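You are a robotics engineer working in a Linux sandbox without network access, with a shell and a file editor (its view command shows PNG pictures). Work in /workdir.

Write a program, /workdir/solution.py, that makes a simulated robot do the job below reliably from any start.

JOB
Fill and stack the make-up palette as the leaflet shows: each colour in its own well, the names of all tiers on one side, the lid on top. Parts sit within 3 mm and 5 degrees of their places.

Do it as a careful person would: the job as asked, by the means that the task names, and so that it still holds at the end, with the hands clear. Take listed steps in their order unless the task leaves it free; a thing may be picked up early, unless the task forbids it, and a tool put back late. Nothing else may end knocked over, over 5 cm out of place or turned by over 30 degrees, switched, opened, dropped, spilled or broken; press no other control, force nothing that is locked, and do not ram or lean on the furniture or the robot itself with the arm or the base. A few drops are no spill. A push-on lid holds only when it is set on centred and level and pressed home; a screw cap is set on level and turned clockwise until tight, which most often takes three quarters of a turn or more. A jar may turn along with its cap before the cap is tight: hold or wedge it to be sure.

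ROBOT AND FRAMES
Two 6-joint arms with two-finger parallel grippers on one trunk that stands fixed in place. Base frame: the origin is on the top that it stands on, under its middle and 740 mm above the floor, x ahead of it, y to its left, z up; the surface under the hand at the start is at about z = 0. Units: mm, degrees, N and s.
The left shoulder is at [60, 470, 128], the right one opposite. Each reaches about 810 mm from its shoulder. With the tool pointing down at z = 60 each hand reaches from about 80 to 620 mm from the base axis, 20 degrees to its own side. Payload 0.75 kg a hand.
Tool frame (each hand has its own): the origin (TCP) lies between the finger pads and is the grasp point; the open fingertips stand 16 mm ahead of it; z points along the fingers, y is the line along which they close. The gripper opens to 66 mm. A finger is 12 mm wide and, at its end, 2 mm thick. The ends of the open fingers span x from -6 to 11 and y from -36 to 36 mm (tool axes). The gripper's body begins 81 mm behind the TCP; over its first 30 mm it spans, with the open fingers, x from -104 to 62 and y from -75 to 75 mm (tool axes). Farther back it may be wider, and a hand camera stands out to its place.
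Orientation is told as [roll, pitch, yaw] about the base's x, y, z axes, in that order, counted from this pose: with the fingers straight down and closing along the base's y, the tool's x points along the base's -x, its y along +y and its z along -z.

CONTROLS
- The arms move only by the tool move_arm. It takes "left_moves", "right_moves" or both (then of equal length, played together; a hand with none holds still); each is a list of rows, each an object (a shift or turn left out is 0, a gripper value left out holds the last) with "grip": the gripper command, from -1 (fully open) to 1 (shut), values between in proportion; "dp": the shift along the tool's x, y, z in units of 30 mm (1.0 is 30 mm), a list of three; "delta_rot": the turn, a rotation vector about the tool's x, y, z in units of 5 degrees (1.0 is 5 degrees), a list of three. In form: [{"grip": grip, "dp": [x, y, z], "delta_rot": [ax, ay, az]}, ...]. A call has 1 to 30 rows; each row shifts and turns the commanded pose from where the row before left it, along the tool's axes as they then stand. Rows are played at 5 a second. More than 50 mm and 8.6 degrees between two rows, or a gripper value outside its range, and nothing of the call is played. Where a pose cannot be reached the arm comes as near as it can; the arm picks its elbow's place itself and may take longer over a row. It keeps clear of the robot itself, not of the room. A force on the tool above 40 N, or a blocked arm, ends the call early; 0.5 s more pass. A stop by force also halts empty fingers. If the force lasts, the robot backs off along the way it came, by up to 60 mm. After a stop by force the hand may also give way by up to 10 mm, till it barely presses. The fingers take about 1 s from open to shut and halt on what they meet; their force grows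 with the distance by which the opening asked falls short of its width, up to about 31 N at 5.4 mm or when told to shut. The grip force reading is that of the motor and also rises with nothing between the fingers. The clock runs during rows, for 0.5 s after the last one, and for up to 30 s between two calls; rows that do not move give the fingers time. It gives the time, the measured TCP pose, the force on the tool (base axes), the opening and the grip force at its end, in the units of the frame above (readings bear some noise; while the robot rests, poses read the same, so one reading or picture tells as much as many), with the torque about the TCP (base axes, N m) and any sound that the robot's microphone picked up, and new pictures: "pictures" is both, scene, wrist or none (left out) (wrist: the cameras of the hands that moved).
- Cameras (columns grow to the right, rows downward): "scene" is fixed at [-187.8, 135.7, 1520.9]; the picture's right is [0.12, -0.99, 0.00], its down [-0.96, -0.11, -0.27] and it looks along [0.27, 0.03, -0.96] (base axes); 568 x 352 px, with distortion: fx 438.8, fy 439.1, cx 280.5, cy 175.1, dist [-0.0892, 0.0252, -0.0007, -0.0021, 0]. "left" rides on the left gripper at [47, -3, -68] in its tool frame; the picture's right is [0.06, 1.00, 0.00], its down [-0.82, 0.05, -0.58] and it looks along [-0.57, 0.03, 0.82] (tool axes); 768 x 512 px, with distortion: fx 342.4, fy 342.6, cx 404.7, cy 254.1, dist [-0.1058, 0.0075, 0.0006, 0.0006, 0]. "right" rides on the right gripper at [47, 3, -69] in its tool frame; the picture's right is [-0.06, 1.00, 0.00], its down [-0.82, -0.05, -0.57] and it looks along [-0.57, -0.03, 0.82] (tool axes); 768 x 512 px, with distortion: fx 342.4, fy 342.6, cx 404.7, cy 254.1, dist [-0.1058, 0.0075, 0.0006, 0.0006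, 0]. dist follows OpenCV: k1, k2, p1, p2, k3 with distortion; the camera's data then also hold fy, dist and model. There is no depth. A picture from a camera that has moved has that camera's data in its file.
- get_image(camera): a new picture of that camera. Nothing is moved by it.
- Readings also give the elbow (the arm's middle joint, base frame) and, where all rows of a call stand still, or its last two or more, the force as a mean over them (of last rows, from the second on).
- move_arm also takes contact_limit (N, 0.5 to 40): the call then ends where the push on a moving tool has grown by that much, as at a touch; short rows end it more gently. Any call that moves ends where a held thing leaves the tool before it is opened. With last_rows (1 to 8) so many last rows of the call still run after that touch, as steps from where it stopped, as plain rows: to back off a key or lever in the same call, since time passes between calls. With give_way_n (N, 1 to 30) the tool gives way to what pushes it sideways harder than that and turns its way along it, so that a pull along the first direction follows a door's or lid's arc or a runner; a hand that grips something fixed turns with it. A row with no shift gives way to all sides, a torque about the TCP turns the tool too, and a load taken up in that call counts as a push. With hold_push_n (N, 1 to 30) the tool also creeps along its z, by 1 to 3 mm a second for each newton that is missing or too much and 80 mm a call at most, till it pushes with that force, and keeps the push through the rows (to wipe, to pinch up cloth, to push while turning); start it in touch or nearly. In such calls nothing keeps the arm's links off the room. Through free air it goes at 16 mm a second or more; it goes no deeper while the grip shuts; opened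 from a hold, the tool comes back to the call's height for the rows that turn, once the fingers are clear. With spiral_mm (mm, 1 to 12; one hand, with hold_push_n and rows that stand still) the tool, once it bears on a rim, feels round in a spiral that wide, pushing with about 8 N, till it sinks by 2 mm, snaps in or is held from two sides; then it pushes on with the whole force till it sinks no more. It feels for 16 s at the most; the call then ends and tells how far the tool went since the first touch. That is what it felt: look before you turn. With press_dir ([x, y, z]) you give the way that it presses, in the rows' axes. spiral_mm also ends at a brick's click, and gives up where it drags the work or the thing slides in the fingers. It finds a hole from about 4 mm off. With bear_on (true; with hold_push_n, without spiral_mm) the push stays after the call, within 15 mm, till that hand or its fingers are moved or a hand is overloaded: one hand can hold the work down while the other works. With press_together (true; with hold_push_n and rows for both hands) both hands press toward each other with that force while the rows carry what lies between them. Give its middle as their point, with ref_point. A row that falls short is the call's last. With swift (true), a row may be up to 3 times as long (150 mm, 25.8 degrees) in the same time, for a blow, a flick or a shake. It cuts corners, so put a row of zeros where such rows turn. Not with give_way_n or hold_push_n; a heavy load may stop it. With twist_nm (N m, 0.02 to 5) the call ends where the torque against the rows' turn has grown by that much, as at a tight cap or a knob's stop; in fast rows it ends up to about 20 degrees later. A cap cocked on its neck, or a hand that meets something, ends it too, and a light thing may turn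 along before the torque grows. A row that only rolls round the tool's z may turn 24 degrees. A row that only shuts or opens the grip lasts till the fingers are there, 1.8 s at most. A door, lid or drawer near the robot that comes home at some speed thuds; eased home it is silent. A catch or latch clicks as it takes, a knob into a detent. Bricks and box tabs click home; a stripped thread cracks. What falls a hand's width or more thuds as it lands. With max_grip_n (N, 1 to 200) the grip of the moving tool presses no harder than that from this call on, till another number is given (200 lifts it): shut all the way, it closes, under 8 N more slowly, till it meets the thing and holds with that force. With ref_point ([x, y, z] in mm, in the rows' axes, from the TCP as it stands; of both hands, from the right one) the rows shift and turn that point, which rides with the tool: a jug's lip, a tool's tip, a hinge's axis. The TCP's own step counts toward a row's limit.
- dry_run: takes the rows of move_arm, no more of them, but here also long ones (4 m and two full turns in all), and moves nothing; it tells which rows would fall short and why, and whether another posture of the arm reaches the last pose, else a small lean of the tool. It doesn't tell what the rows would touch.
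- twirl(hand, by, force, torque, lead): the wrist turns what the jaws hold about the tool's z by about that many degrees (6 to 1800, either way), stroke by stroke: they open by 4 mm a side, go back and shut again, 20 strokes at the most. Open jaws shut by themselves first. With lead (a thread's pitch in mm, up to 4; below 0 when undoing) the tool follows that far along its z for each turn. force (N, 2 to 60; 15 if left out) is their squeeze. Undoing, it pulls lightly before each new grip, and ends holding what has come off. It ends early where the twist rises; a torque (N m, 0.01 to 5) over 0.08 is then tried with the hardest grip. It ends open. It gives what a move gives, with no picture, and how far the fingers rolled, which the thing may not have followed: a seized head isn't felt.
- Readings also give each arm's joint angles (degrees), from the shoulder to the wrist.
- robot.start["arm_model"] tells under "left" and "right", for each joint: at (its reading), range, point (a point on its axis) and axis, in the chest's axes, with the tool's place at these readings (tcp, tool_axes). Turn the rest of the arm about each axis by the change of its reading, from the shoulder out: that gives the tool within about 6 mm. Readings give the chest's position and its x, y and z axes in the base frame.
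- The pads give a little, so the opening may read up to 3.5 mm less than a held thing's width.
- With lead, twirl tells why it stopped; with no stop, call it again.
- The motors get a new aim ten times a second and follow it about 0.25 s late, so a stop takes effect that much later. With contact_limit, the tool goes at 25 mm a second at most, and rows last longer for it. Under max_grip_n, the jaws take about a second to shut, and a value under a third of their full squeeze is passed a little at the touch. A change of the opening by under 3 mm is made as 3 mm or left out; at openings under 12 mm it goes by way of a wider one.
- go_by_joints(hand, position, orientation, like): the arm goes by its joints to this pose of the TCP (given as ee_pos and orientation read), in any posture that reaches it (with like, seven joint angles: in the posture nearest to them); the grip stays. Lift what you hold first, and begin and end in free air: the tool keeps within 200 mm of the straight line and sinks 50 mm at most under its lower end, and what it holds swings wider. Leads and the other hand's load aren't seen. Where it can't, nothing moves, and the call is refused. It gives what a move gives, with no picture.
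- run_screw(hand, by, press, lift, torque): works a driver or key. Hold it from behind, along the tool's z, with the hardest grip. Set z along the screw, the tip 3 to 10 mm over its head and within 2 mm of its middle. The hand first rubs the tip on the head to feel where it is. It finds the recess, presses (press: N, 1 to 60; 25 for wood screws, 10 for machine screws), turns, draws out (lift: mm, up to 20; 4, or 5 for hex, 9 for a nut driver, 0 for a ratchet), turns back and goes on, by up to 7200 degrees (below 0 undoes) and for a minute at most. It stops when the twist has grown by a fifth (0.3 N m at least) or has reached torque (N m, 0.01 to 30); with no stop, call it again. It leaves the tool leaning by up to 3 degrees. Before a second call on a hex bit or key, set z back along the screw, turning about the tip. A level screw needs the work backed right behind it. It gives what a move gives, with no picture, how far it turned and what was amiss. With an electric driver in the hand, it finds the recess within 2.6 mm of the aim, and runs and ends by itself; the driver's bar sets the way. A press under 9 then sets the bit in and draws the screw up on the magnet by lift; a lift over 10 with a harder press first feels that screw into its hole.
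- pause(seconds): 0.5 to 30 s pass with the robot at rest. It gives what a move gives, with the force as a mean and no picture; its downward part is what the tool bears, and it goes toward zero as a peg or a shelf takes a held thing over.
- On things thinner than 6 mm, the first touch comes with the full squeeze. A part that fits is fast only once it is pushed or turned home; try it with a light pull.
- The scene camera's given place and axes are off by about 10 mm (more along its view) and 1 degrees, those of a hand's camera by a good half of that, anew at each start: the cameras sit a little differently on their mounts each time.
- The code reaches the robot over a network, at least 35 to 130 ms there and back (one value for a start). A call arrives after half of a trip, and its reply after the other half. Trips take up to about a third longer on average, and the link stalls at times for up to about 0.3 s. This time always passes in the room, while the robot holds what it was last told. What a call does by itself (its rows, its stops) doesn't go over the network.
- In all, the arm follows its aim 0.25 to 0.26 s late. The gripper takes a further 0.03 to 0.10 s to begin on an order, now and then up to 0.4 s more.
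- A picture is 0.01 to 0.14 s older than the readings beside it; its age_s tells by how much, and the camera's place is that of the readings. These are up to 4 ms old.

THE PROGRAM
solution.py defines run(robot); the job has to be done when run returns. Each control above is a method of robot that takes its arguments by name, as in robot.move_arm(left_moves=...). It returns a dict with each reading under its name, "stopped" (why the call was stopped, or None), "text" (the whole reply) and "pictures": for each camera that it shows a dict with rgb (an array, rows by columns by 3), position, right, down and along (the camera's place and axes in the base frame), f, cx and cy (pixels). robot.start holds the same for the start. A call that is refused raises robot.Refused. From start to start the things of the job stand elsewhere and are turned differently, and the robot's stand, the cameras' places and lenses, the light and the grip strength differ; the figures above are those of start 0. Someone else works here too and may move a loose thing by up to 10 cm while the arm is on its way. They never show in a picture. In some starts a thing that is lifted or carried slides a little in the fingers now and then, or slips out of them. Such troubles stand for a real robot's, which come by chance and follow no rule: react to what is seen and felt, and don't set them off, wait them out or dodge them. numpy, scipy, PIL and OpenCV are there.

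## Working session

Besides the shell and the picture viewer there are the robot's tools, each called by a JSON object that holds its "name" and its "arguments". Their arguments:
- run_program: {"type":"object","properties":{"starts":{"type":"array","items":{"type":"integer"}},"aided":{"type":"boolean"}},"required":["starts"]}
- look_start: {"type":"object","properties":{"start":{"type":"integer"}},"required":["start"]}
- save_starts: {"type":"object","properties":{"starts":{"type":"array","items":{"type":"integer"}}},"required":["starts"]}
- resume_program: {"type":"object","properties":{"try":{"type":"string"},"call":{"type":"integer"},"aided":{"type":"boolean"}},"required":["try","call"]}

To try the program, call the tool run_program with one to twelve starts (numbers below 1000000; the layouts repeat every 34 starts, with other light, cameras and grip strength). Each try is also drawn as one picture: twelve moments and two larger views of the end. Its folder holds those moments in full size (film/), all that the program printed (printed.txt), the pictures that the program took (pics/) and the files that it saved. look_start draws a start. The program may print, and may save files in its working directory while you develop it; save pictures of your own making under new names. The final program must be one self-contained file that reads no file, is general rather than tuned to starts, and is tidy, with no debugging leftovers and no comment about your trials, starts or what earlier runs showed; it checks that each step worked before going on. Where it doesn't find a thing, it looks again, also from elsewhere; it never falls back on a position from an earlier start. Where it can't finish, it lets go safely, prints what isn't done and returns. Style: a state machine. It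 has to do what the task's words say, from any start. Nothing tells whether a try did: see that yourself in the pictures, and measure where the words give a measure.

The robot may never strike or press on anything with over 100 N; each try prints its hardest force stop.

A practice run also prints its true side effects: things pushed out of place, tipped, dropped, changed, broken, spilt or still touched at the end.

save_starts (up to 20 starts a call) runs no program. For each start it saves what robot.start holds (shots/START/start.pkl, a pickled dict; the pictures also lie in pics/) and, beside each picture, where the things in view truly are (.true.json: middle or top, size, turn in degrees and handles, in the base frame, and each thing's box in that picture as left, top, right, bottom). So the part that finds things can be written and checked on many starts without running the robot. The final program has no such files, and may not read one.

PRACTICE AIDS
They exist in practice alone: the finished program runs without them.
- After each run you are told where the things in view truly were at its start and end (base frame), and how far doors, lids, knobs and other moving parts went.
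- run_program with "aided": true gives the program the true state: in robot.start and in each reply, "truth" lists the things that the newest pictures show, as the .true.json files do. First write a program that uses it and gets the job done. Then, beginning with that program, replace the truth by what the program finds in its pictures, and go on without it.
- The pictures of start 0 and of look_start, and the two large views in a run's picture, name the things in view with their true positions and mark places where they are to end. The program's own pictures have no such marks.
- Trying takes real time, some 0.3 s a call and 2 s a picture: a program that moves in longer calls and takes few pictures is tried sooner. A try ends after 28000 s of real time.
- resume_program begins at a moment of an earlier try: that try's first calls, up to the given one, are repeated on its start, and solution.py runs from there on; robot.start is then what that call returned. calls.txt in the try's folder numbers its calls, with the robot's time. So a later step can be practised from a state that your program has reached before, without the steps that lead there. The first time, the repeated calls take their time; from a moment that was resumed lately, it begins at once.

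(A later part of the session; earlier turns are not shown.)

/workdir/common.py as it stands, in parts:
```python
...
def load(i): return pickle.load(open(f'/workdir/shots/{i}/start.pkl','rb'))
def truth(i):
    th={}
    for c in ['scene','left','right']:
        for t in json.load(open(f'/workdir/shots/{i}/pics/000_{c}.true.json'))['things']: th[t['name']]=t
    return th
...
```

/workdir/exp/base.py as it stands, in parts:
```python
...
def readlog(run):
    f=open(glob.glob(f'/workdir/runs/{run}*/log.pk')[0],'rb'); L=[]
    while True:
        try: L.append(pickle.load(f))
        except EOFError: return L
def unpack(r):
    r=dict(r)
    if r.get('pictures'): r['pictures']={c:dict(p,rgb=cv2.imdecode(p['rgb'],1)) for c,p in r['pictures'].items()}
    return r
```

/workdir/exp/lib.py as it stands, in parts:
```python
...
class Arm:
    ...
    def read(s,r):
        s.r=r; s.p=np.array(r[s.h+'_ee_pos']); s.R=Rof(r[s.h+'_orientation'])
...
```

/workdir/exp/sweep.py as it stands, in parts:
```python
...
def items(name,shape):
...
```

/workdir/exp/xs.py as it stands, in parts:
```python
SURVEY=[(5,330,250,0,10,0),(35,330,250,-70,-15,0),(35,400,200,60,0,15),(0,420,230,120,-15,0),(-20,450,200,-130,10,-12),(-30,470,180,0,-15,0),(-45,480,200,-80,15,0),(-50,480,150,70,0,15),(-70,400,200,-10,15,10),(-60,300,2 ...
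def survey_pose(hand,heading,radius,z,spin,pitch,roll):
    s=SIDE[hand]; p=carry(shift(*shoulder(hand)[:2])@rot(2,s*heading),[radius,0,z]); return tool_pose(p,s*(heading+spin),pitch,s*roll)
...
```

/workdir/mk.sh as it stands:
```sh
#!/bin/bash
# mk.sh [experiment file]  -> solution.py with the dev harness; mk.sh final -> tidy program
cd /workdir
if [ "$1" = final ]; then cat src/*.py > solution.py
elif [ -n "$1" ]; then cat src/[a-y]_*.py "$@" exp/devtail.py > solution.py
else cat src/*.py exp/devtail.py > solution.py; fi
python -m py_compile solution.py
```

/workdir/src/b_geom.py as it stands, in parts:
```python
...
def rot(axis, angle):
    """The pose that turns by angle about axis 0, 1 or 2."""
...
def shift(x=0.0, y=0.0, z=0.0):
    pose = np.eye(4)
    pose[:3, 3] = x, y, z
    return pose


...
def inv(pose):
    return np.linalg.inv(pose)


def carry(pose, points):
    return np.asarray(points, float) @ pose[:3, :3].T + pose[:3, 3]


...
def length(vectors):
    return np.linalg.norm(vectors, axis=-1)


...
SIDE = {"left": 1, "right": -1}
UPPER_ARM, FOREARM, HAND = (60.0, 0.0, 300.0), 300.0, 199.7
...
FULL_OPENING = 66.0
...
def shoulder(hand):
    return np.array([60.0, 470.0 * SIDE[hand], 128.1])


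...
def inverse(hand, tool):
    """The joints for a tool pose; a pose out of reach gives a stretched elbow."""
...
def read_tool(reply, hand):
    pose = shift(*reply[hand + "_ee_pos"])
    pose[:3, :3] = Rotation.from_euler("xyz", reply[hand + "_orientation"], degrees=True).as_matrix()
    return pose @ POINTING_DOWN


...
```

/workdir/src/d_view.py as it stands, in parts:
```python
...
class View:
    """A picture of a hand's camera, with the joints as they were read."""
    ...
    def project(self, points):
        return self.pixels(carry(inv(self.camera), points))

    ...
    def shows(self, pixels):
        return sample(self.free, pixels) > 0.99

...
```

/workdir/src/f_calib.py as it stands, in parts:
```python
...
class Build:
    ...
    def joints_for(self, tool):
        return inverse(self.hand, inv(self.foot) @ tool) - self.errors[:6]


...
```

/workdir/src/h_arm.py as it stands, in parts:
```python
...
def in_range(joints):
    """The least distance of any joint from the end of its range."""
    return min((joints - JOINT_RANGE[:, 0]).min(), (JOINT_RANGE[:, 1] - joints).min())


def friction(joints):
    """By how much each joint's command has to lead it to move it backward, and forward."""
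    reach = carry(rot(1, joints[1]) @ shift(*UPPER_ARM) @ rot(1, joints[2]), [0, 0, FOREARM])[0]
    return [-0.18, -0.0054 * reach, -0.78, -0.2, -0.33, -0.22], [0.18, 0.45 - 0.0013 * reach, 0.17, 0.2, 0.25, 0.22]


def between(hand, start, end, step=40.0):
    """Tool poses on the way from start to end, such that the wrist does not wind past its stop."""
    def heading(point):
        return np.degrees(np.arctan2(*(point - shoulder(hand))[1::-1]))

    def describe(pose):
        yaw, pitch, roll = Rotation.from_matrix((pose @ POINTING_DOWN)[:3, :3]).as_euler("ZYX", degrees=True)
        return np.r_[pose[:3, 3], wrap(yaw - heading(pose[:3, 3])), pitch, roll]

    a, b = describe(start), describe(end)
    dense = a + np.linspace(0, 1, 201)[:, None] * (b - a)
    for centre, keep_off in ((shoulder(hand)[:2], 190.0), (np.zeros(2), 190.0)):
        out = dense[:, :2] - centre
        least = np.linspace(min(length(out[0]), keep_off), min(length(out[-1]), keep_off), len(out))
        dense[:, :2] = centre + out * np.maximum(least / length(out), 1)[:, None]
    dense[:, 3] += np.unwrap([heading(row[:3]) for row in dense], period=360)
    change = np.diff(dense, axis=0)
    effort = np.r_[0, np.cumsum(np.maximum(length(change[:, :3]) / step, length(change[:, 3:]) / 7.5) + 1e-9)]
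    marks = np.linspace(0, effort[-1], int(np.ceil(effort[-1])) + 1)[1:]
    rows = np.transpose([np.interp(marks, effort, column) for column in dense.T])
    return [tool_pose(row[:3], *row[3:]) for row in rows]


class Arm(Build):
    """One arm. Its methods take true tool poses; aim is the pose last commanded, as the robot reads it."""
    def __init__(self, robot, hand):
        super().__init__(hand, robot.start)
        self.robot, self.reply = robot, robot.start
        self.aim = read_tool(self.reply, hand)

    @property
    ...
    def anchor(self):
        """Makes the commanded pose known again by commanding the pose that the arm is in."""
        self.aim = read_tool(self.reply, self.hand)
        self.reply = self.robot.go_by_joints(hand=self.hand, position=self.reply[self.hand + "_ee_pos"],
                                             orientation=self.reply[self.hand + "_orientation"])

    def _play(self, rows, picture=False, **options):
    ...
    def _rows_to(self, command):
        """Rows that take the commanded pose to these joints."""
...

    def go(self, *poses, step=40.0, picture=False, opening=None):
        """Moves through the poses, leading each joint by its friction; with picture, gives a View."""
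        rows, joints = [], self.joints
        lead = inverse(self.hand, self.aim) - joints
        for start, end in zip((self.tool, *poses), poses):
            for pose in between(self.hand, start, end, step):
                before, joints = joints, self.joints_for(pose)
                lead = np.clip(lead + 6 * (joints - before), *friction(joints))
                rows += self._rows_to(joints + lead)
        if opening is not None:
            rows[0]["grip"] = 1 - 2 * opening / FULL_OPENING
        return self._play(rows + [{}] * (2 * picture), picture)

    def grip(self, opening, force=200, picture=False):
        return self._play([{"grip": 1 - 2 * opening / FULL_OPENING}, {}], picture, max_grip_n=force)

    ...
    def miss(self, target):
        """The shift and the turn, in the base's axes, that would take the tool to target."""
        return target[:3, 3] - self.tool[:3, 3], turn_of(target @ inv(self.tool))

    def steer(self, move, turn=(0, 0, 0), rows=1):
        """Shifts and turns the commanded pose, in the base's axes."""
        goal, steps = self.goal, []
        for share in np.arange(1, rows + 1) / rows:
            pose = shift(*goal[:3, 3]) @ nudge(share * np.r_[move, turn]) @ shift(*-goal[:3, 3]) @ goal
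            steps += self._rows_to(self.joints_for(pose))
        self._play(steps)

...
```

```bash
cd /workdir; cat runs/013_start2/out.txt | cut -c1-260
```

```text
T [356.54 305.25  -0.53   0.     0.   -90.36] 0.7086597547426574 [0.14 0.07 0.24 0.01 0.01 0.1 ]
trial (0, 0, 0)
 go miss [ 0.95 -0.26  0.17] [-0.03 -0.23 -0.38]
 pick q 0.7248091819714952 [0.15 0.07 0.23 0.01 0.01 0.09] z 0.06578556271941831 iters 5 miss [-1.83  2.18 -2.79] [0.13 0.02 0.09]
 closed 53.6 17.0 q 0.646826524295384 [0.14 0.11 0.15 0.44 0.13 0.08] H [-2.35  0.04 -1.28  0.12  0.31 -0.06] call 14
 lifted H [-2.3   0.07 -1.29  0.18 -0.05 -0.03] 0.6567964533605617 [0.13 0.11 0.14 0.44 0.13 0.08]
 side [-0.49  0.42  0.05 -0.    0.    0.03] 0.667501805098959 [0.13 0.2  0.25 0.01 0.01 0.15]
 side [ 0.1  -0.07  0.31 -0.    0.    0.1 ] 0.6664411665850473 [0.15 0.26 0.27 0.01 0.01 0.13]
 settle 2 [ 0.21 -0.1  -8.72] [ 0.01 -0.1   0.06]
 down
   [-0.85  0.85 -0.58  0.15  0.24  0.14]
   F
   [0.2, -0.8, 1.6]
 RESULT off (0, 0, 0) [('pink tier', [356.0, 309.0, 27.0], -90.0, 0, [16.0, 37.0]), ('teal tier', [356.0, 309.0, 11.0], -90.0, 0, [0.0, 21.0])] seen [ 0.69  0.63 -1.22 -0.36  0.04 -0.09] 0.7230097819441013 [0.2  0.23 0.35 0.82 0.27 0.1 ] call 23
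trial (1.5, 0, 0)
 go miss [ 0.63 -1.16  0.96] [-0.41 -0.01  0.17]
 pick q 0.7051142533107914 [0.15 0.07 0.23 0.01 0.01 0.1 ] z -0.07134003983300552 iters 2 miss [ 0.31 -0.14 -0.67] [0.08 0.01 0.09]
 closed 53.6 17.1 q 0.6222662341268771 [0.13 0.11 0.13 0.43 0.12 0.07] H [ 0.22  0.03  1.05 -0.02  0.14  0.01] call 28
 lifted H [ 0.23  0.03  1.08 -0.   -0.01  0.03] 0.6367516690124276 [0.13 0.11 0.13 0.43 0.12 0.07]
 side [-1.15 -2.34 -0.44  0.    0.   -0.11] 0.6744028713679964 [0.14 0.24 0.25 0.01 0.01 0.18]
 side [-0.76 -2.61 -0.25 -0.    0.    0.23] 0.6574791890619249 [0.15 0.3  0.29 0.01 0.01 0.16]
 settle 8 [-0.91  0.02 -7.19] [-0.07  0.12 -0.21]
 down
   [-2.26  0.88 -4.55  0.32  0.72 -0.27]
   [-2.63  1.4  -3.78  0.52  0.91 -0.29]
   [-2.36  1.3  -2.88  0.61  1.21 -0.32]
   [-2.44  1.38 -1.71  0.81  1.51 -0.35]
   F
   [1.0, -0.7, 19.4]
 RESULT off (1.5, 0, 0) [('pink tier', [353.0, 310.0, 27.0], -90.0, 0, [16.0, 37.0]), ('teal tier', [353.0, 310.0, 11.0], -90.0, 0, [0.0, 21.0])] seen [ 0.09 -0.27 -0.97 -0.42  0.1  -0.24] 0.7149450233590567 [0.19 0.21 0.29 0.76 0.24 0.09] call 46
trial (0, 1.5, 0)
 go miss [-0.55 -1.17  0.95] [-0.02 -0.24 -0.16]
 pick q 0.7077993658593903 [0.15 0.07 0.23 0.01 0.01 0.1 ] z -0.21829938223624268 iters 1 miss [ 0.36 -1.03  0.27] [-0.25 -0.19 -0.04]
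 closed 53.2 17.3 q 0.630903598719184 [0.13 0.1  0.13 0.42 0.12 0.07] H [ 0.58  0.04  2.51 -0.08 -0.12 -0.03] call 50
 lifted H [ 0.58  0.03  2.52 -0.09 -0.19 -0.03] 0.6480166809846725 [0.13 0.1  0.13 0.42 0.12 0.07]
 side [-1.21 -1.97 -0.27  0.    0.   -0.23] 0.6786143609933962 [0.15 0.27 0.27 0.01 0.01 0.18]
 side [-0.62 -2.11 -0.25 -0.    0.    0.06] 0.6727964634635654 [0.15 0.29 0.27 0.01 0.01 0.16]
 settle 8 [-0.57 -0.18 -7.29] [-0.09  0.09  0.05]
 down
   [-0.91  0.87 -0.67  0.04  0.21  0.04]
   F
   [0.7, -0.1, 2.4]
 RESULT off (0, 1.5, 0) [('pink tier', [353.0, 309.0, 27.0], -90.0, 0, [16.0, 37.0]), ('teal tier', [353.0, 310.0, 11.0], -90.0, 0, [0.0, 21.0])] seen [ 0.94  2.32 -1.25 -0.5   0.13 -0.04] 0.7200274775243396 [0.2  0.22 0.31 0.79 0.24 0.1 ] call 65
trial (0, 0, 0.8)
 go miss [ 0.68 -1.53  1.77] [-0.03 -0.13 -0.05]
 pick q 0.7247795711667855 [0.15 0.07 0.23 0.01 0.01 0.1 ] z 0.2618810721615059 iters 6 miss [-3.56  1.51 -4.89] [-0.18  0.15 -0.24]
 closed 53.6 17.6 q 0.6521434991549363 [0.13 0.11 0.15 0.45 0.13 0.08] H [-1.48  0.03 -2.59  0.02 -0.19  0.05] call 74
 lifted H [-1.47  0.02 -2.62 -0.04 -0.23  0.02] 0.6647977570428256 [0.13 0.12 0.15 0.45 0.13 0.07]
 side [-1.26  1.66 -0.36 -0.    0.   -0.02] 0.689884708533334 [0.13 0.2  0.25 0.01 0.01 0.14]
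 side [-0.99  1.08 -0.08 -0.    0.    0.09] 0.6588216827362932 [0.16 0.26 0.28 0.01 0.01 0.13]
 settle 1 [  0.2   -0.04 -10.  ] [ 0.09 -0.08 -0.03]
 down
   [ 0.33 -0.21  0.74  0.1   0.08  0.1 ]
   F
   [1.3, -0.3, 10.6]
 RESULT off (0, 0, 0.8) [('pink tier', [354.0, 311.0, 27.0], -89.0, 0, [16.0, 37.0]), ('teal tier', [354.0, 310.0, 11.0], -89.0, 0, [0.0, 21.0])] seen [-0.3  -0.34 -1.18 -0.35  0.2   0.68] 0.7102845949873753 [0.2  0.23 0.33 0.82 0.26 0.1 ] call 82
trial (-2.5, 0, 0)
 go miss [-0.36 -1.58  0.62] [-0.03 -0.18 -0.16]
 pick q 0.7163907250604724 [0.15 0.07 0.23 0.01 0.01 0.1 ] z 0.10406708378888396 iters 2 miss [ 0.8   0.05 -0.63] [-0.36 -0.27 -0.12]
 closed 53.6 16.9 q 0.6438932170496519 [0.13 0.11 0.13 0.43 0.12 0.07] H [-0.32  0.04  0.63 -0.05 -0.12 -0.24] call 87
 lifted H [-0.31  0.04  0.64 -0.02 -0.24 -0.28] 0.6406577124854175 [0.13 0.11 0.14 0.44 0.12 0.07]
 side [-0.98 -2.37 -0.3   0.    0.   -0.23] 0.679994654251219 [0.14 0.22 0.25 0.01 0.01 0.16]
 side [-0.62 -2.84 -0.18 -0.    0.   -0.07] 0.6613234440518072 [0.16 0.28 0.28 0.01 0.01 0.14]
 settle 3 [ 0.38 -0.13 -8.03] [-0.15 -0.21 -0.11]
 down
   [-1.92  1.51 -0.81  0.09  0.21 -0.12]
   [-2.07  1.24  0.57  0.18  0.33 -0.05]
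   F
   [0.7, -0.4, 11.0]
 RESULT off (-2.5, 0, 0) [('pink tier', [353.0, 312.0, 27.0], -89.0, 0, [16.0, 37.0]), ('teal tier', [353.0, 312.0, 11.0], -89.0, 0, [0.0, 21.0])] seen [-1.05  1.99 -1.17 -0.34  0.13  0.09] 0.7114543210208025 [0.19 0.22 0.3  0.78 0.25 0.1 ] call 98
trial (0, -2.5, 0)
 go miss [-0.11 -0.23  1.43] [-0.04 -0.18 -0.06]
 pick q 0.707389368200446 [0.16 0.07 0.24 0.01 0.01 0.1 ] z -0.00738479610793874 iters 1 miss [-0.29  0.3   0.95] [-0.27 -0.12  0.1 ]
 closed 53.2 17.4 q 0.6202163450125009 [0.13 0.1  0.13 0.43 0.12 0.07] H [ 0.24  0.02  3.02 -0.13 -0.19  0.08] call 102
 lifted H [ 0.26  0.    3.   -0.24 -0.22  0.08] 0.6255215051025793 [0.13 0.1  0.12 0.43 0.11 0.07]
 side [-1.06 -2.32 -0.18  0.    0.   -0.09] 0.6867075212286815 [0.14 0.23 0.25 0.01 0.01 0.17]
 side [-0.62 -2.58 -0.16 -0.    0.    0.14] 0.6664080281682404 [0.16 0.28 0.3  0.01 0.01 0.13]
 settle 7 [ 0.32 -0.19 -7.31] [-0.32 -0.16 -0.39]
 down
   [-2.57  1.16 -1.57 -0.05  0.37 -0.38]
   [-2.09  0.9   0.42 -0.07  0.39 -0.31]
   F
   [1.0, -0.2, 7.7]
 RESULT off (0, -2.5, 0) [('pink tier', [350.0, 312.0, 27.0], -89.0, 0, [16.0, 37.0]), ('teal tier', [350.0, 312.0, 11.0], -89.0, 0, [0.0, 21.0])] seen [ 1.04 -0.25 -1.07 -0.23  0.1   0.27] 0.727245983291451 [0.18 0.21 0.29 0.76 0.23 0.09] call 117
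trial (0, 0, -1.5)
 go miss [-0.38 -1.47  1.25] [ 0.05 -0.01  0.05]
 pick q 0.706578644169636 [0.15 0.07 0.23 0.01 0.01 0.1 ] z -0.12817695314089228 iters 1 miss [ 0.29 -0.93  0.67] [-0.19  0.22 -0.07]
 closed 53.2 17.5 q 0.631317543963177 [0.13 0.1  0.12 0.42 0.11 0.07] H [ 1.02  0.    2.78 -0.2  -0.17 -0.04] call 121
 lifted H [ 0.99 -0.01  2.83 -0.31 -0.32 -0.04] 0.625202359620426 [0.13 0.1  0.12 0.42 0.11 0.07]
 side [-0.85 -2.46 -0.3   0.    0.   -0.19] 0.667323254099661 [0.15 0.28 0.27 0.01 0.01 0.18]
 side [-0.49 -2.84 -0.27 -0.    0.    0.  ] 0.63612996069522 [0.14 0.32 0.28 0.01 0.01 0.17]
 settle 1 [  0.11   0.07 -10.42] [-0.15  0.07  0.14]
 down
   [ 0.28  0.56  0.54 -0.26  0.21 -0.02]
   F
   [0.8, -0.2, 9.7]
 RESULT off (0, 0, -1.5) [('pink tier', [347.0, 312.0, 27.0], -90.0, 0, [16.0, 37.0]), ('teal tier', [348.0, 312.0, 11.0], -90.0, 0, [0.0, 21.0])] seen [ 0.5  -0.2  -1.   -0.17  0.13 -1.45] 0.7121422168681935 [0.18 0.21 0.28 0.75 0.23 0.09] call 129
trial (3.5, 0, 0)
 go miss [-0.09 -1.23  2.25] [-0.13 -0.1   0.08]
 pick q 0.7007340245640693 [0.16 0.07 0.23 0.01 0.01 0.1 ] z -0.36203635921474486 iters 1 miss [0.12 0.84 0.6 ] [ 0.12 -0.   -0.27]
 closed 53.2 16.8 q 0.6386765962711828 [0.13 0.1  0.13 0.42 0.12 0.07] H [-0.6   0.03  2.05 -0.1   0.14 -0.14] call 133
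 lifted H [-0.62  0.04  2.09  0.1  -0.03 -0.15] 0.6394374594401004 [0.13 0.1  0.13 0.42 0.12 0.07]
 side [-1.07 -2.16 -0.33 -0.    0.   -0.1 ] 0.661266512531414 [0.13 0.25 0.25 0.01 0.01 0.2 ]
 side [-0.71 -2.73 -0.11 -0.    0.    0.11] 0.6673111675300409 [0.14 0.3  0.27 0.01 0.01 0.17]
 settle 3 [ 0.32  0.35 -8.97] [-0.09 -0.02 -0.2 ]
 down
   [-0.45  0.45 -1.64  0.05  0.24  0.08]
   [-0.79  0.61 -1.45  0.16  0.34  0.07]
   [-0.64  0.42 -0.26  0.25  0.55  0.14]
   F
   [-2.4, 0.0, 20.5]
 RESULT off (3.5, 0, 0) [('pink tier', [345.0, 309.0, 29.0], -90.0, 1, [16.0, 42.0]), ('teal tier', [345.0, 313.0, 11.0], -90.0, 0, [0.0, 21.0])] seen [ 3.56  0.91  1.38 -0.23  1.55 -0.02] 0.7058308786132937 [0.19 0.2  0.27 0.71 0.21 0.09] call 145
trial (0, 3.5, 0)
 go miss [ 0.34 -0.94  1.63] [-0.24 -0.1  -0.17]
 pick q 0.6164282932123689 [0.17 0.07 0.27 0.01 0.01 0.11] z -1.1054606770388915 iters 2 miss [ 0.4   0.92 -0.6 ] [ 0.03 -0.24  0.25]
 closed 53.2 16.7 q 0.5124446341914662 [0.15 0.11 0.16 0.45 0.15 0.08] H [-1.02  0.36  1.66  0.15  0.58 -0.11] call 150
 lifted H [-1.27 -0.15  2.21 -0.27  1.12  0.41] 0.5842631568140357 [0.15 0.12 0.15 0.44 0.13 0.08]
 side [-4.28 -2.33 -0.14  0.    0.   -0.3 ] 0.6776175998807993 [0.13 0.26 0.26 0.01 0.01 0.17]
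 side [-3.72 -2.77 -0.29 -0.    0.   -0.08] 0.6575556993342342 [0.13 0.28 0.25 0.01 0.01 0.17]
 settle 1 [  0.31  -0.12 -10.5 ] [-0.16 -0.04  0.4 ]
 down
   [ 0.36  0.55  0.77 -0.28  0.1   0.23]
   F
   [1.2, 0.3, 6.4]
 RESULT off (0, 3.5, 0) [('pink tier', [346.0, 312.0, 27.0], -91.0, 0, [16.0, 37.0]), ('teal tier', [346.0, 313.0, 11.0], -90.0, 0, [0.0, 21.0])] seen [ 0.11  3.   -1.13 -0.37  0.22 -0.45] 0.7057715244928244 [0.2  0.22 0.31 0.77 0.24 0.1 ] call 158
 go miss [-0.18  0.81  2.14] [-0.2   0.08 -0.17]
 pick q 0.7444878038853767 [0.15 0.08 0.24 0.01 0.01 0.11] z -0.44407133542212834 iters 1 miss [0.8  0.45 0.77] [-0.11  0.08  0.13]
 closed 53.8 17.7 q 0.7145132857750099 [0.12 0.12 0.13 0.51 0.13 0.07] H [-0.48  0.03  1.82 -0.23  0.1   0.3 ] call 163
 lifted H [-0.28 -0.01  1.75 -0.32 -0.53  0.23] 0.682280006490725 [0.13 0.12 0.13 0.52 0.14 0.07]
```

```bash
cd /workdir; python - <<'E'
s=open('src/h_arm.py').read()
a=s.index('    def go(self'); b=s.index('    def grip(self')
s=s[:a]+'''    def go(self, *poses, step=40.0, picture=False, opening=None):
        """Moves through the poses, leading each joint by its friction; with picture, gives a View."""
        rows, joints = [], self.joints
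        surplus = np.clip(inverse(self.hand, self.aim) - joints - friction(joints, self.pull), -0.6, 0.6)
        for start, end in zip((self.tool, *poses), poses):
            for pose in between(self.hand, start, end, step):
                change = self.joints_for(pose) - joints
                change *= np.abs(change) > DEAD
                joints, self.pull = joints + change, np.clip(self.pull + GAIN * change, -1, 1)
                rows += self._rows_to(joints + friction(joints, self.pull) + surplus)
        if opening is not None:
            rows[0]["grip"] = 1 - 2 * opening / FULL_OPENING
        return self._play(rows + [{}] * (2 * picture), picture)

'''+s[b:]
a=s.index('    def steer(self')
s=s[:a].rstrip()+'\n'
a=s.index('def friction('); b=s.index('def between(')
s=s[:a]+'''DEAD, GAIN = 0.04, 10.0


def friction(joints, pull):
    """By how much the commands have to lead the joints; pull is 1 to move one forward, -1 backward."""
    reach = carry(rot(1, joints[1]) @ shift(*UPPER_ARM) @ rot(1, joints[2]), [0, 0, FOREARM])[0]
    sag = np.array([0.0, 0.22 - 0.00335 * reach, -0.3, 0.0, -0.04, 0.0])
    return sag + pull * np.array([0.18, 0.22 + 0.00205 * reach, 0.48, 0.2, 0.29, 0.22])


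'''+s[b:]
s=s.replace("        self.aim = read_tool(self.reply, hand)\n","        self.aim, self.pull = read_tool(self.reply, hand), np.zeros(6)\n",1)
open('src/h_arm.py','w').write(s)
E
cat > exp/x5.py <<'E'
def up(T,dz): return shift(z=dz)@T
def run(robot):
    global DEAD,GAIN
    rng=np.random.default_rng(int(abs(robot.start['left_ee_pos'][0])*10)); D=[]
    arms={h:Arm(robot,h) for h in SIDE}
    for h,a in arms.items(): a.anchor(); a.go(survey_pose(h,10,260,260,0,0,0))
    for h,a in arms.items():
        for k,(r,pitch) in enumerate(((250,0),(330,0),(420,0),(480,0),(520,0),(560,0),(600,-20),(660,-35))*2):
            DEAD,GAIN=[(0.04,10),(0.0,5)][k//8]
            T=survey_pose(h,rng.uniform(-70,-55) if r>430 else rng.uniform(-50,0),r,70,rng.uniform(-120,120) if pitch==0 else 0,pitch,0); E=[]
            def rec(T): m,t=a.miss(T); u=(T[:2,3]-shoulder(h)[:2]); u/=length(u); E.append([m[:2]@u,m[0]*u[1]-m[1]*u[0],m[2],*t])
            a.go(up(T,80),up(T,45)); rec(up(T,45)); T=shift(*rng.normal(0,2,2))@T
            for z in (24,16,11,8): a.go(up(T,z)); rec(up(T,z))
            a.go(T,step=4); rec(T)
            a.go(up(T,3)); rec(up(T,3)); a.go(up(T,8)); rec(up(T,8)); a.go(up(T,60)); rec(up(T,60))
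            D.append((k//8,h,r,np.array(E)))
        a.go(survey_pose(h,10,260,260,0,0,0))
    _pickle.dump(D,open('D.pk','wb'))
E
./mk.sh exp/xs.py exp/x5.py
```

```text
(no output)
```

{"name": "run_program", "arguments": {"starts": [5], "aided": true}}

```text
start 5: the program ran to its end; ended at 340 s after 294 calls; force stops 0; side effects: none; picture: runs/014_start5/film.png
truly, at the start (base frame, mm): palette base middle [311.0, -62.0, 11.0], turned -94.0 degrees; pink blush pan middle [497.0, -159.0, 5.0], turned 126.0 degrees; beige blush pan middle [439.0, -86.0, 5.0], turned -49.0 degrees; orange blush pan middle [526.0, 78.0, 5.0], turned 88.0 degrees; pink palette tier middle [237.0, 309.0, 11.0], turned 14.0 degrees; cream eyeshadow pan middle [335.0, 98.0, 6.0], turned 98.0 degrees; yellow eyeshadow pan middle [584.0, -361.0, 6.0], turned -49.0 degrees; orange eyeshadow pan middle [206.0, 114.0, 6.0], turned 78.0 degrees; red eyeshadow pan middle [358.0, -209.0, 6.0], turned 63.0 degrees; brown eyeshadow pan middle [504.0, 162.0, 6.0], turned 20.0 degrees; teal palette tier middle [398.0, 271.0, 11.0], turned 82.0 degrees; silver eyeshadow pan middle [246.0, -214.0, 6.0], turned 66.0 degrees; green eyeshadow pan middle [613.0, 200.0, 6.0], turned -24.0 degrees; blue eyeshadow pan middle [400.0, 89.0, 6.0], turned -90.0 degrees; purple eyeshadow pan middle [428.0, 8.0, 6.0], turned -88.0 degrees; black eyeshadow pan middle [122.0, -20.0, 6.0], turned 120.0 degrees
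truly, at the end (base frame, mm): palette base middle [311.0, -62.0, 11.0], turned -94.0 degrees; pink blush pan middle [497.0, -159.0, 5.0], turned 126.0 degrees; beige blush pan middle [439.0, -86.0, 5.0], turned -49.0 degrees; orange blush pan middle [526.0, 78.0, 5.0], turned 88.0 degrees; pink palette tier middle [237.0, 309.0, 11.0], turned 14.0 degrees; cream eyeshadow pan middle [335.0, 98.0, 6.0], turned 98.0 degrees; yellow eyeshadow pan middle [584.0, -361.0, 6.0], turned -49.0 degrees; orange eyeshadow pan middle [206.0, 114.0, 6.0], turned 78.0 degrees; red eyeshadow pan middle [358.0, -209.0, 6.0], turned 63.0 degrees; brown eyeshadow pan middle [504.0, 162.0, 6.0], turned 20.0 degrees; teal palette tier middle [398.0, 271.0, 11.0], turned 82.0 degrees; silver eyeshadow pan middle [246.0, -214.0, 6.0], turned 66.0 degrees; green eyeshadow pan middle [613.0, 200.0, 6.0], turned -24.0 degrees; blue eyeshadow pan middle [400.0, 89.0, 6.0], turned -90.0 degrees; purple eyeshadow pan middle [428.0, 8.0, 6.0], turned -88.0 degrees; black eyeshadow pan middle [122.0, -20.0, 6.0], turned 120.0 degrees
calls 294 real 178
```

```bash
cd /workdir/exp; cat ../runs/014_start5/out.txt; cat > t17.py <<'E'
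from base import *
D=pickle.load(open(glob.glob(f'../runs/{sys.argv[1]}*/D.pk')[0],'rb'))
for m in sorted({d[0] for d in D}):
    E=np.array([d[3] for d in D if d[0]==m]); print('mode',m)
    for i in range(E.shape[1]): print(i,'mean',E[:,i,:3].mean(0),'sd',E[:,i].std(0),'max',abs(E[:,i]).max(0))
E
python t17.py 014
```

```text
mode 0
0 mean [0.14 0.34 0.09] sd [0.58 1.18 2.   0.26 0.18 0.3 ] max [1.31 2.97 3.9  0.64 0.52 0.5 ]
1 mean [ 0.2  -0.15  0.44] sd [0.44 0.74 0.75 0.19 0.18 0.14] max [1.16 1.52 1.9  0.45 0.31 0.21]
2 mean [-0.02 -0.2   0.55] sd [0.49 0.89 0.78 0.15 0.15 0.23] max [1.17 1.53 2.2  0.39 0.28 0.43]
3 mean [0.02 0.53 0.01] sd [0.52 0.82 0.76 0.14 0.15 0.2 ] max [1.23 2.28 1.9  0.26 0.32 0.32]
4 mean [ 0.04 -0.45  0.4 ] sd [0.54 0.85 0.88 0.21 0.21 0.19] max [1.21 2.65 2.4  0.52 0.49 0.48]
5 mean [-0.05  0.1   0.29] sd [0.67 1.   1.33 0.2  0.24 0.22] max [1.61 1.83 2.8  0.5  0.49 0.5 ]
6 mean [0.42 0.06 0.46] sd [0.79 0.61 1.83 0.22 0.19 0.16] max [2.   1.22 5.   0.49 0.4  0.39]
7 mean [-0.48 -0.16 -1.82] sd [0.48 0.46 1.7  0.31 0.16 0.15] max [1.45 1.01 4.7  0.64 0.42 0.37]
8 mean [ 0.17 -0.08  0.65] sd [0.67 0.81 1.02 0.17 0.16 0.24] max [1.56 1.38 3.1  0.42 0.52 0.39]
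mode 1
0 mean [-0.22 -0.41 -0.85] sd [0.69 1.37 1.83 0.3  0.16 0.25] max [1.53 4.07 4.2  0.72 0.42 0.45]
1 mean [0.12 0.32 0.14] sd [0.42 0.53 1.11 0.21 0.16 0.17] max [0.75 0.93 3.1  0.56 0.41 0.32]
2 mean [-0.01  0.21  0.8 ] sd [0.39 0.78 0.75 0.16 0.17 0.17] max [0.81 1.37 2.7  0.34 0.3  0.47]
3 mean [-0.13 -0.09  0.38] sd [0.3  0.93 0.85 0.14 0.19 0.13] max [0.6  3.06 2.8  0.29 0.51 0.35]
4 mean [ 0.07 -0.37  0.28] sd [0.46 0.65 1.36 0.14 0.13 0.19] max [0.94 1.49 3.1  0.28 0.26 0.44]
5 mean [ 0.16 -0.02 -0.36] sd [0.4  0.59 0.96 0.15 0.18 0.17] max [0.76 1.51 3.   0.32 0.48 0.37]
6 mean [0.67 0.24 1.91] sd [0.78 0.59 1.6  0.32 0.17 0.13] max [2.07 1.45 5.2  0.75 0.66 0.32]
7 mean [-0.66  0.3  -2.06] sd [0.57 0.41 2.57 0.34 0.25 0.19] max [1.73 1.04 6.3  0.74 0.59 0.5 ]
8 mean [ 0.18 -0.    0.21] sd [0.66 0.87 1.63 0.27 0.13 0.21] max [1.39 1.72 5.   0.51 0.44 0.59]
```

```bash
cd /workdir/exp; cat ../common.py | head -40; ls ../runs/013_start2/pics | head -8; python - <<'E'
from base import *
L=readlog('013'); ims=[]
for i in (6,15,16,17,23):
    for j in range(i,i+3):
        if L[j][2].get('pictures'): r=unpack(L[j][2]); ims.append(r['pictures']['left']['rgb'][...,::-1]); break
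L=readlog('011'); ims.append(unpack(L[24][2])['pictures']['left']['rgb'][...,::-1])
ims=[cv2.resize(np.ascontiguousarray(i),(576,384)) for i in ims]
cv2.imwrite('../v/m.png',np.vstack([np.hstack(ims[:3]),np.hstack(ims[3:6])]))
E
```

```text
import numpy as np, pickle, json, cv2
from scipy.spatial.transform import Rotation as Rot
R0=np.diag([-1.,1,-1])
def Rof(o): return Rot.from_euler('xyz',o,degrees=True).as_matrix()@R0
def load(i): return pickle.load(open(f'/workdir/shots/{i}/start.pkl','rb'))
def truth(i):
    th={}
    for c in ['scene','left','right']:
        for t in json.load(open(f'/workdir/shots/{i}/pics/000_{c}.true.json'))['things']: th[t['name']]=t
    return th
np.set_printoptions(precision=3,suppress=True,linewidth=200)
def Kof(c): return np.array([[c['f'],0,c['cx']],[0,c['fy'],c['cy']],[0,0,1.]])
def Rc(c): return np.array([c['right'],c['down'],c['along']]).T
def proj(c,P):
    P=np.asarray(P,float); Q=(P.reshape(-1,3)-c['position'])@Rc(c)
    return cv2.projectPoints(Q,np.zeros(3),np.zeros(3),Kof(c),np.array(c['dist']))[0].reshape(P.shape[:-1]+(2,))
def topview(c,z=10,x=(750,-100),y=(700,-700),s=1.0):
    Y,X=np.meshgrid(np.arange(y[0],y[1],-s),np.arange(x[0],x[1],-s))
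    uv=proj(c,np.stack([X,Y,X*0+z],-1)).astype(np.float32)
    return cv2.remap(np.ascontiguousarray(c['rgb'][...,::-1]),uv[...,0],uv[...,1],cv2.INTER_CUBIC)
def pic(l): return l['pictures'][l['hand']]
def bgr(c): return np.ascontiguousarray(c['rgb'][...,::-1])
def montage(ims,n,path,rot=True,s=1.0):
    ims=[cv2.rotate(i,cv2.ROTATE_180) if rot else i for i in ims]
    if s!=1: ims=[cv2.resize(i,None,fx=s,fy=s,interpolation=cv2.INTER_AREA if s<1 else cv2.INTER_CUBIC) for i in ims]
    while len(ims)%n: ims.append(ims[0]*0)
    cv2.imwrite(path,np.vstack([np.hstack(ims[j:j+n]) for j in range(0,len(ims),n)]))
000_left.json
000_left.png
000_right.json
000_right.png
000_scene.json
000_scene.png
006_left.json
006_left.png
```

View /workdir/v/m.png

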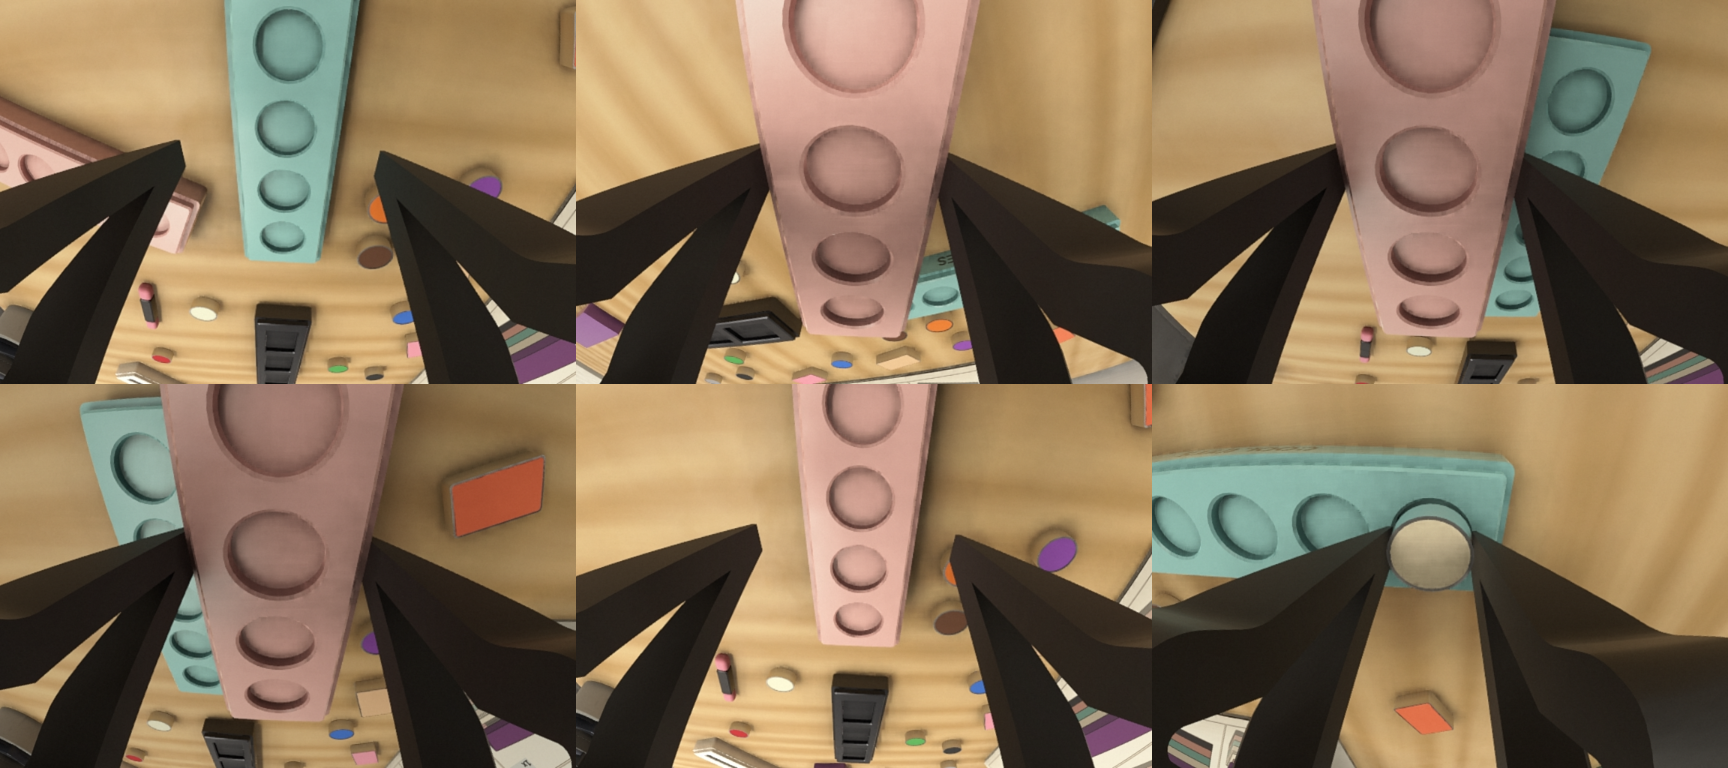

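```bash
cd /workdir/exp; cat > t18.py <<'E'
from base import *
exec(open('xs.py').read().split('def setup')[0])
st=load(0)
class R: start=st
arms={h:Arm(R,h) for h in SIDE}
V={h:View(arms[h],st) for h in SIDE}
G=np.array([(x,y,11) for x in range(20,721,20) for y in range(-500,581,20) if np.hypot(x,y)>90 and np.hypot(x-60,abs(y)-470)>110 and min(np.hypot(x-60,y-470),np.hypot(x-60,y+470))<730],float)
P=np.array([t['centre'] for i in range(34) for n,t in truth(i).items() if 'pan' in n])
dens=np.array([np.exp(-(length(P[:,:2]-g[:2])/70)**2).sum() for g in G]); W=np.minimum(dens/np.percentile(dens,30),1)*0.9+0.1
def cover(h,s):
    T=survey_pose(h,*s); v=V[h]; v.camera=T@arms[h].mount; ok=np.ones(len(G),bool)
    for d in ((18,0,0),(-18,0,0),(0,18,0),(0,-18,0)): ok&=v.shows(v.project(G+d))&(carry(inv(v.camera),G)[:,2]>20)
    r=length(G-v.camera[:3,3]); return ok*np.clip((520-r)/120,0,1)*np.clip((2.3*v.camera[2,3]-r)/60,0,1)
BODY=np.array([(x,y,z) for x in(-104,62) for y in(-75,75) for z in(-81,-160)]+[(0,36,16),(0,-36,16),(70,0,-60)],float)
def safe(s):
    T=survey_pose('left',*s); q=inverse('left',T)
    if in_range(q)<12 or q[2]<32 or abs(s[4])>25 or abs(s[5])>20 or s[2]<110 or s[2]>300: return False
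    B=carry(T,BODY)
    if (B[:,0]>470+0.45*B[:,2]).any() or length(B[:,:2]).min()<130 or length(B[:,:2]-[60,470]).min()<130: return False
    far=(abs(B[:,1])>380)|(B[:,0]>470)
    return (B[far,2]>170).all() and B[:,1].min()>-150
def score(C):
    l,r=C[:,0].sum(0),C[:,1].sum(0); t=l+r
    return (W*(3*(1-np.exp(-1.0*t))+1.0*(1-np.exp(-0.3*t))+0.5*(1-np.exp(-0.5*l))+0.5*(1-np.exp(-0.5*r)))).sum()/W.sum()
def div(S):
    Q=np.array([inverse('left',survey_pose('left',*s)) for s in S]); S=np.array(S)
    F=np.c_[np.cos(np.radians(Q[:,5])),np.sin(np.radians(Q[:,5])),S[:,4]/20,Q[:,3]/25,S[:,2]/70,S[:,1]/100,np.ones(len(S))]
    return np.linalg.slogdet(F.T@F)[1]*0.03-np.abs(np.diff(Q[:,5])).sum()*0.00003
def draw(C,f):
    t=C.sum((0,1)); im=np.zeros((38,56),np.uint8)
    for g,c in zip(G,t): im[37-int(g[0]/20),int((580-g[1])/20)]=min(255,30+c*40)
    im=cv2.applyColorMap(cv2.resize(im,None,fx=12,fy=12,interpolation=0),cv2.COLORMAP_JET)
    for p in P: cv2.circle(im,(int((590-p[1])*0.6),int((750-p[0])*0.6)),1,(255,255,255),-1)
    return im
S=[list(s) for s in SURVEY]; C=np.array([[cover(h,s) for h in SIDE] for s in S]); print(score(C),div(S),[safe(s) for s in S]); im0=draw(C,0)
rng=np.random.default_rng(0); S=S[:8]+[[-60,420,200,90,0,0],[-75,330,230,-100,0,0]]+S[8:]
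for i in range(len(S)):
    while not safe(S[i]): S[i][2]+=10; S[i][1]+=10*np.sign(350-S[i][1])
C=np.array([[cover(h,s) for h in SIDE] for s in S]); best=score(C)+div(S); t0=time.time()
while time.time()-t0<200:
    i=rng.integers(len(S)); s=list(np.array(S[i])+np.round(rng.normal(0,1,6)*rng.choice([1,3,8],p=[.5,.35,.15])*(rng.random(6)<0.5))*[5,10,10,10,5,5])
    S2=S[:i]+[s]+S[i+1:]
    if not safe(s): continue
    C2=C.copy(); C2[i]=[cover(h,s) for h in SIDE]; sc=score(C2)+div(S2)
    if sc>best-0.0005: S,C,best=S2,C2,sc
print(score(C),div(S)); print([tuple(int(x) for x in s) for s in S]); cv2.imwrite('../v/m.png',np.hstack([im0,draw(C,0)]))
E
python t18.py
```

```text
Still running in the background as job /tmp/bash_jobs.1000/e805432c471d (pid 3422).
```

View /workdir/v/m.png

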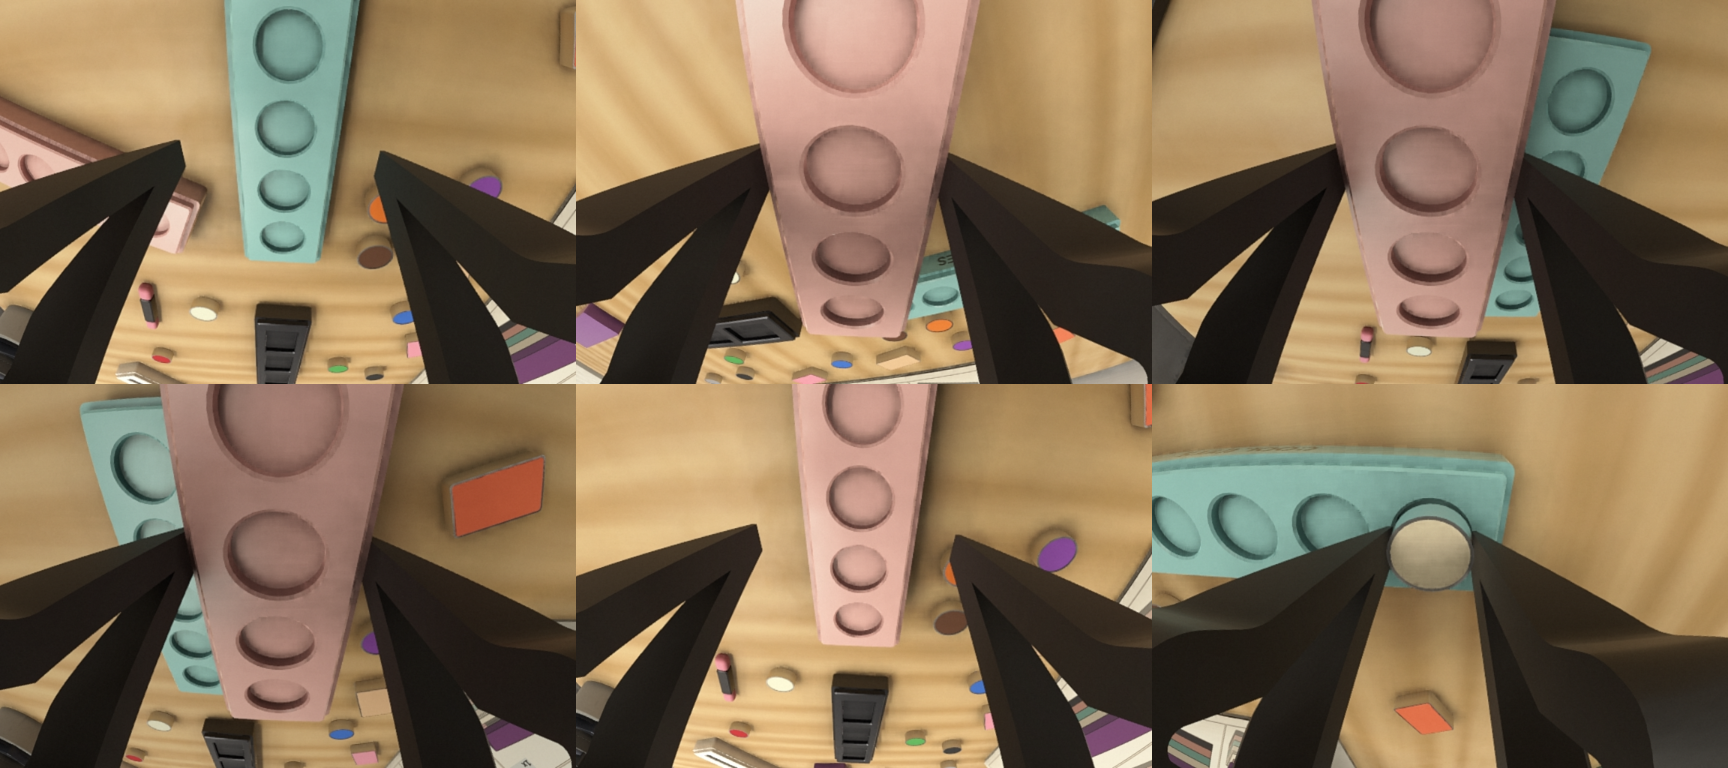

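```bash
kill -- -$(cat /tmp/bash_jobs.1000/e805432c471d/pid); cd /workdir/exp; python - <<'E'
s=open('t18.py').read()
s=s.replace("    while not safe(S[i]): S[i][2]+=10; S[i][1]+=10*np.sign(350-S[i][1])","""    s0=np.array(S[i]); k=0
    while not safe(S[i]): k+=1; S[i]=list(s0+np.round(rng.normal(0,1+k/30,6))*[5,10,10,10,5,5])""")
open('t18.py','w').write(s)
E
timeout 400 python -u t18.py
```

```text
3.9100909702279703 0.265147553901836 [np.True_, np.True_, np.True_, np.True_, np.True_, np.False_, np.True_, np.True_, np.True_, np.True_, np.True_, np.False_, np.True_, np.True_]
4.581086869374965 0.47952852694484016
[(-15, 450, 290, -60, 25, 15), (10, 210, 210, -80, -25, 5), (-15, 320, 260, 240, 25, -10), (-15, 490, 280, 190, 25, -20), (-30, 540, 250, -160, 25, -2), (-45, 570, 230, 40, -25, 5), (-60, 600, 170, -90, 10, 20), (-65, 510, 250, 90, 25, -5), (-75, 510, 250, 70, 25, -10), (-35, 240, 230, -30, 25, 5), (-50, 560, 150, -20, 5, 20), (-65, 180, 140, 10, 15, 20), (-70, 490, 260, 70, 25, -10), (-35, 240, 200, 90, -25, -10), (-60, 630, 150, -130, 15, 15), (-60, 620, 200, 0, -25, -15)]
```

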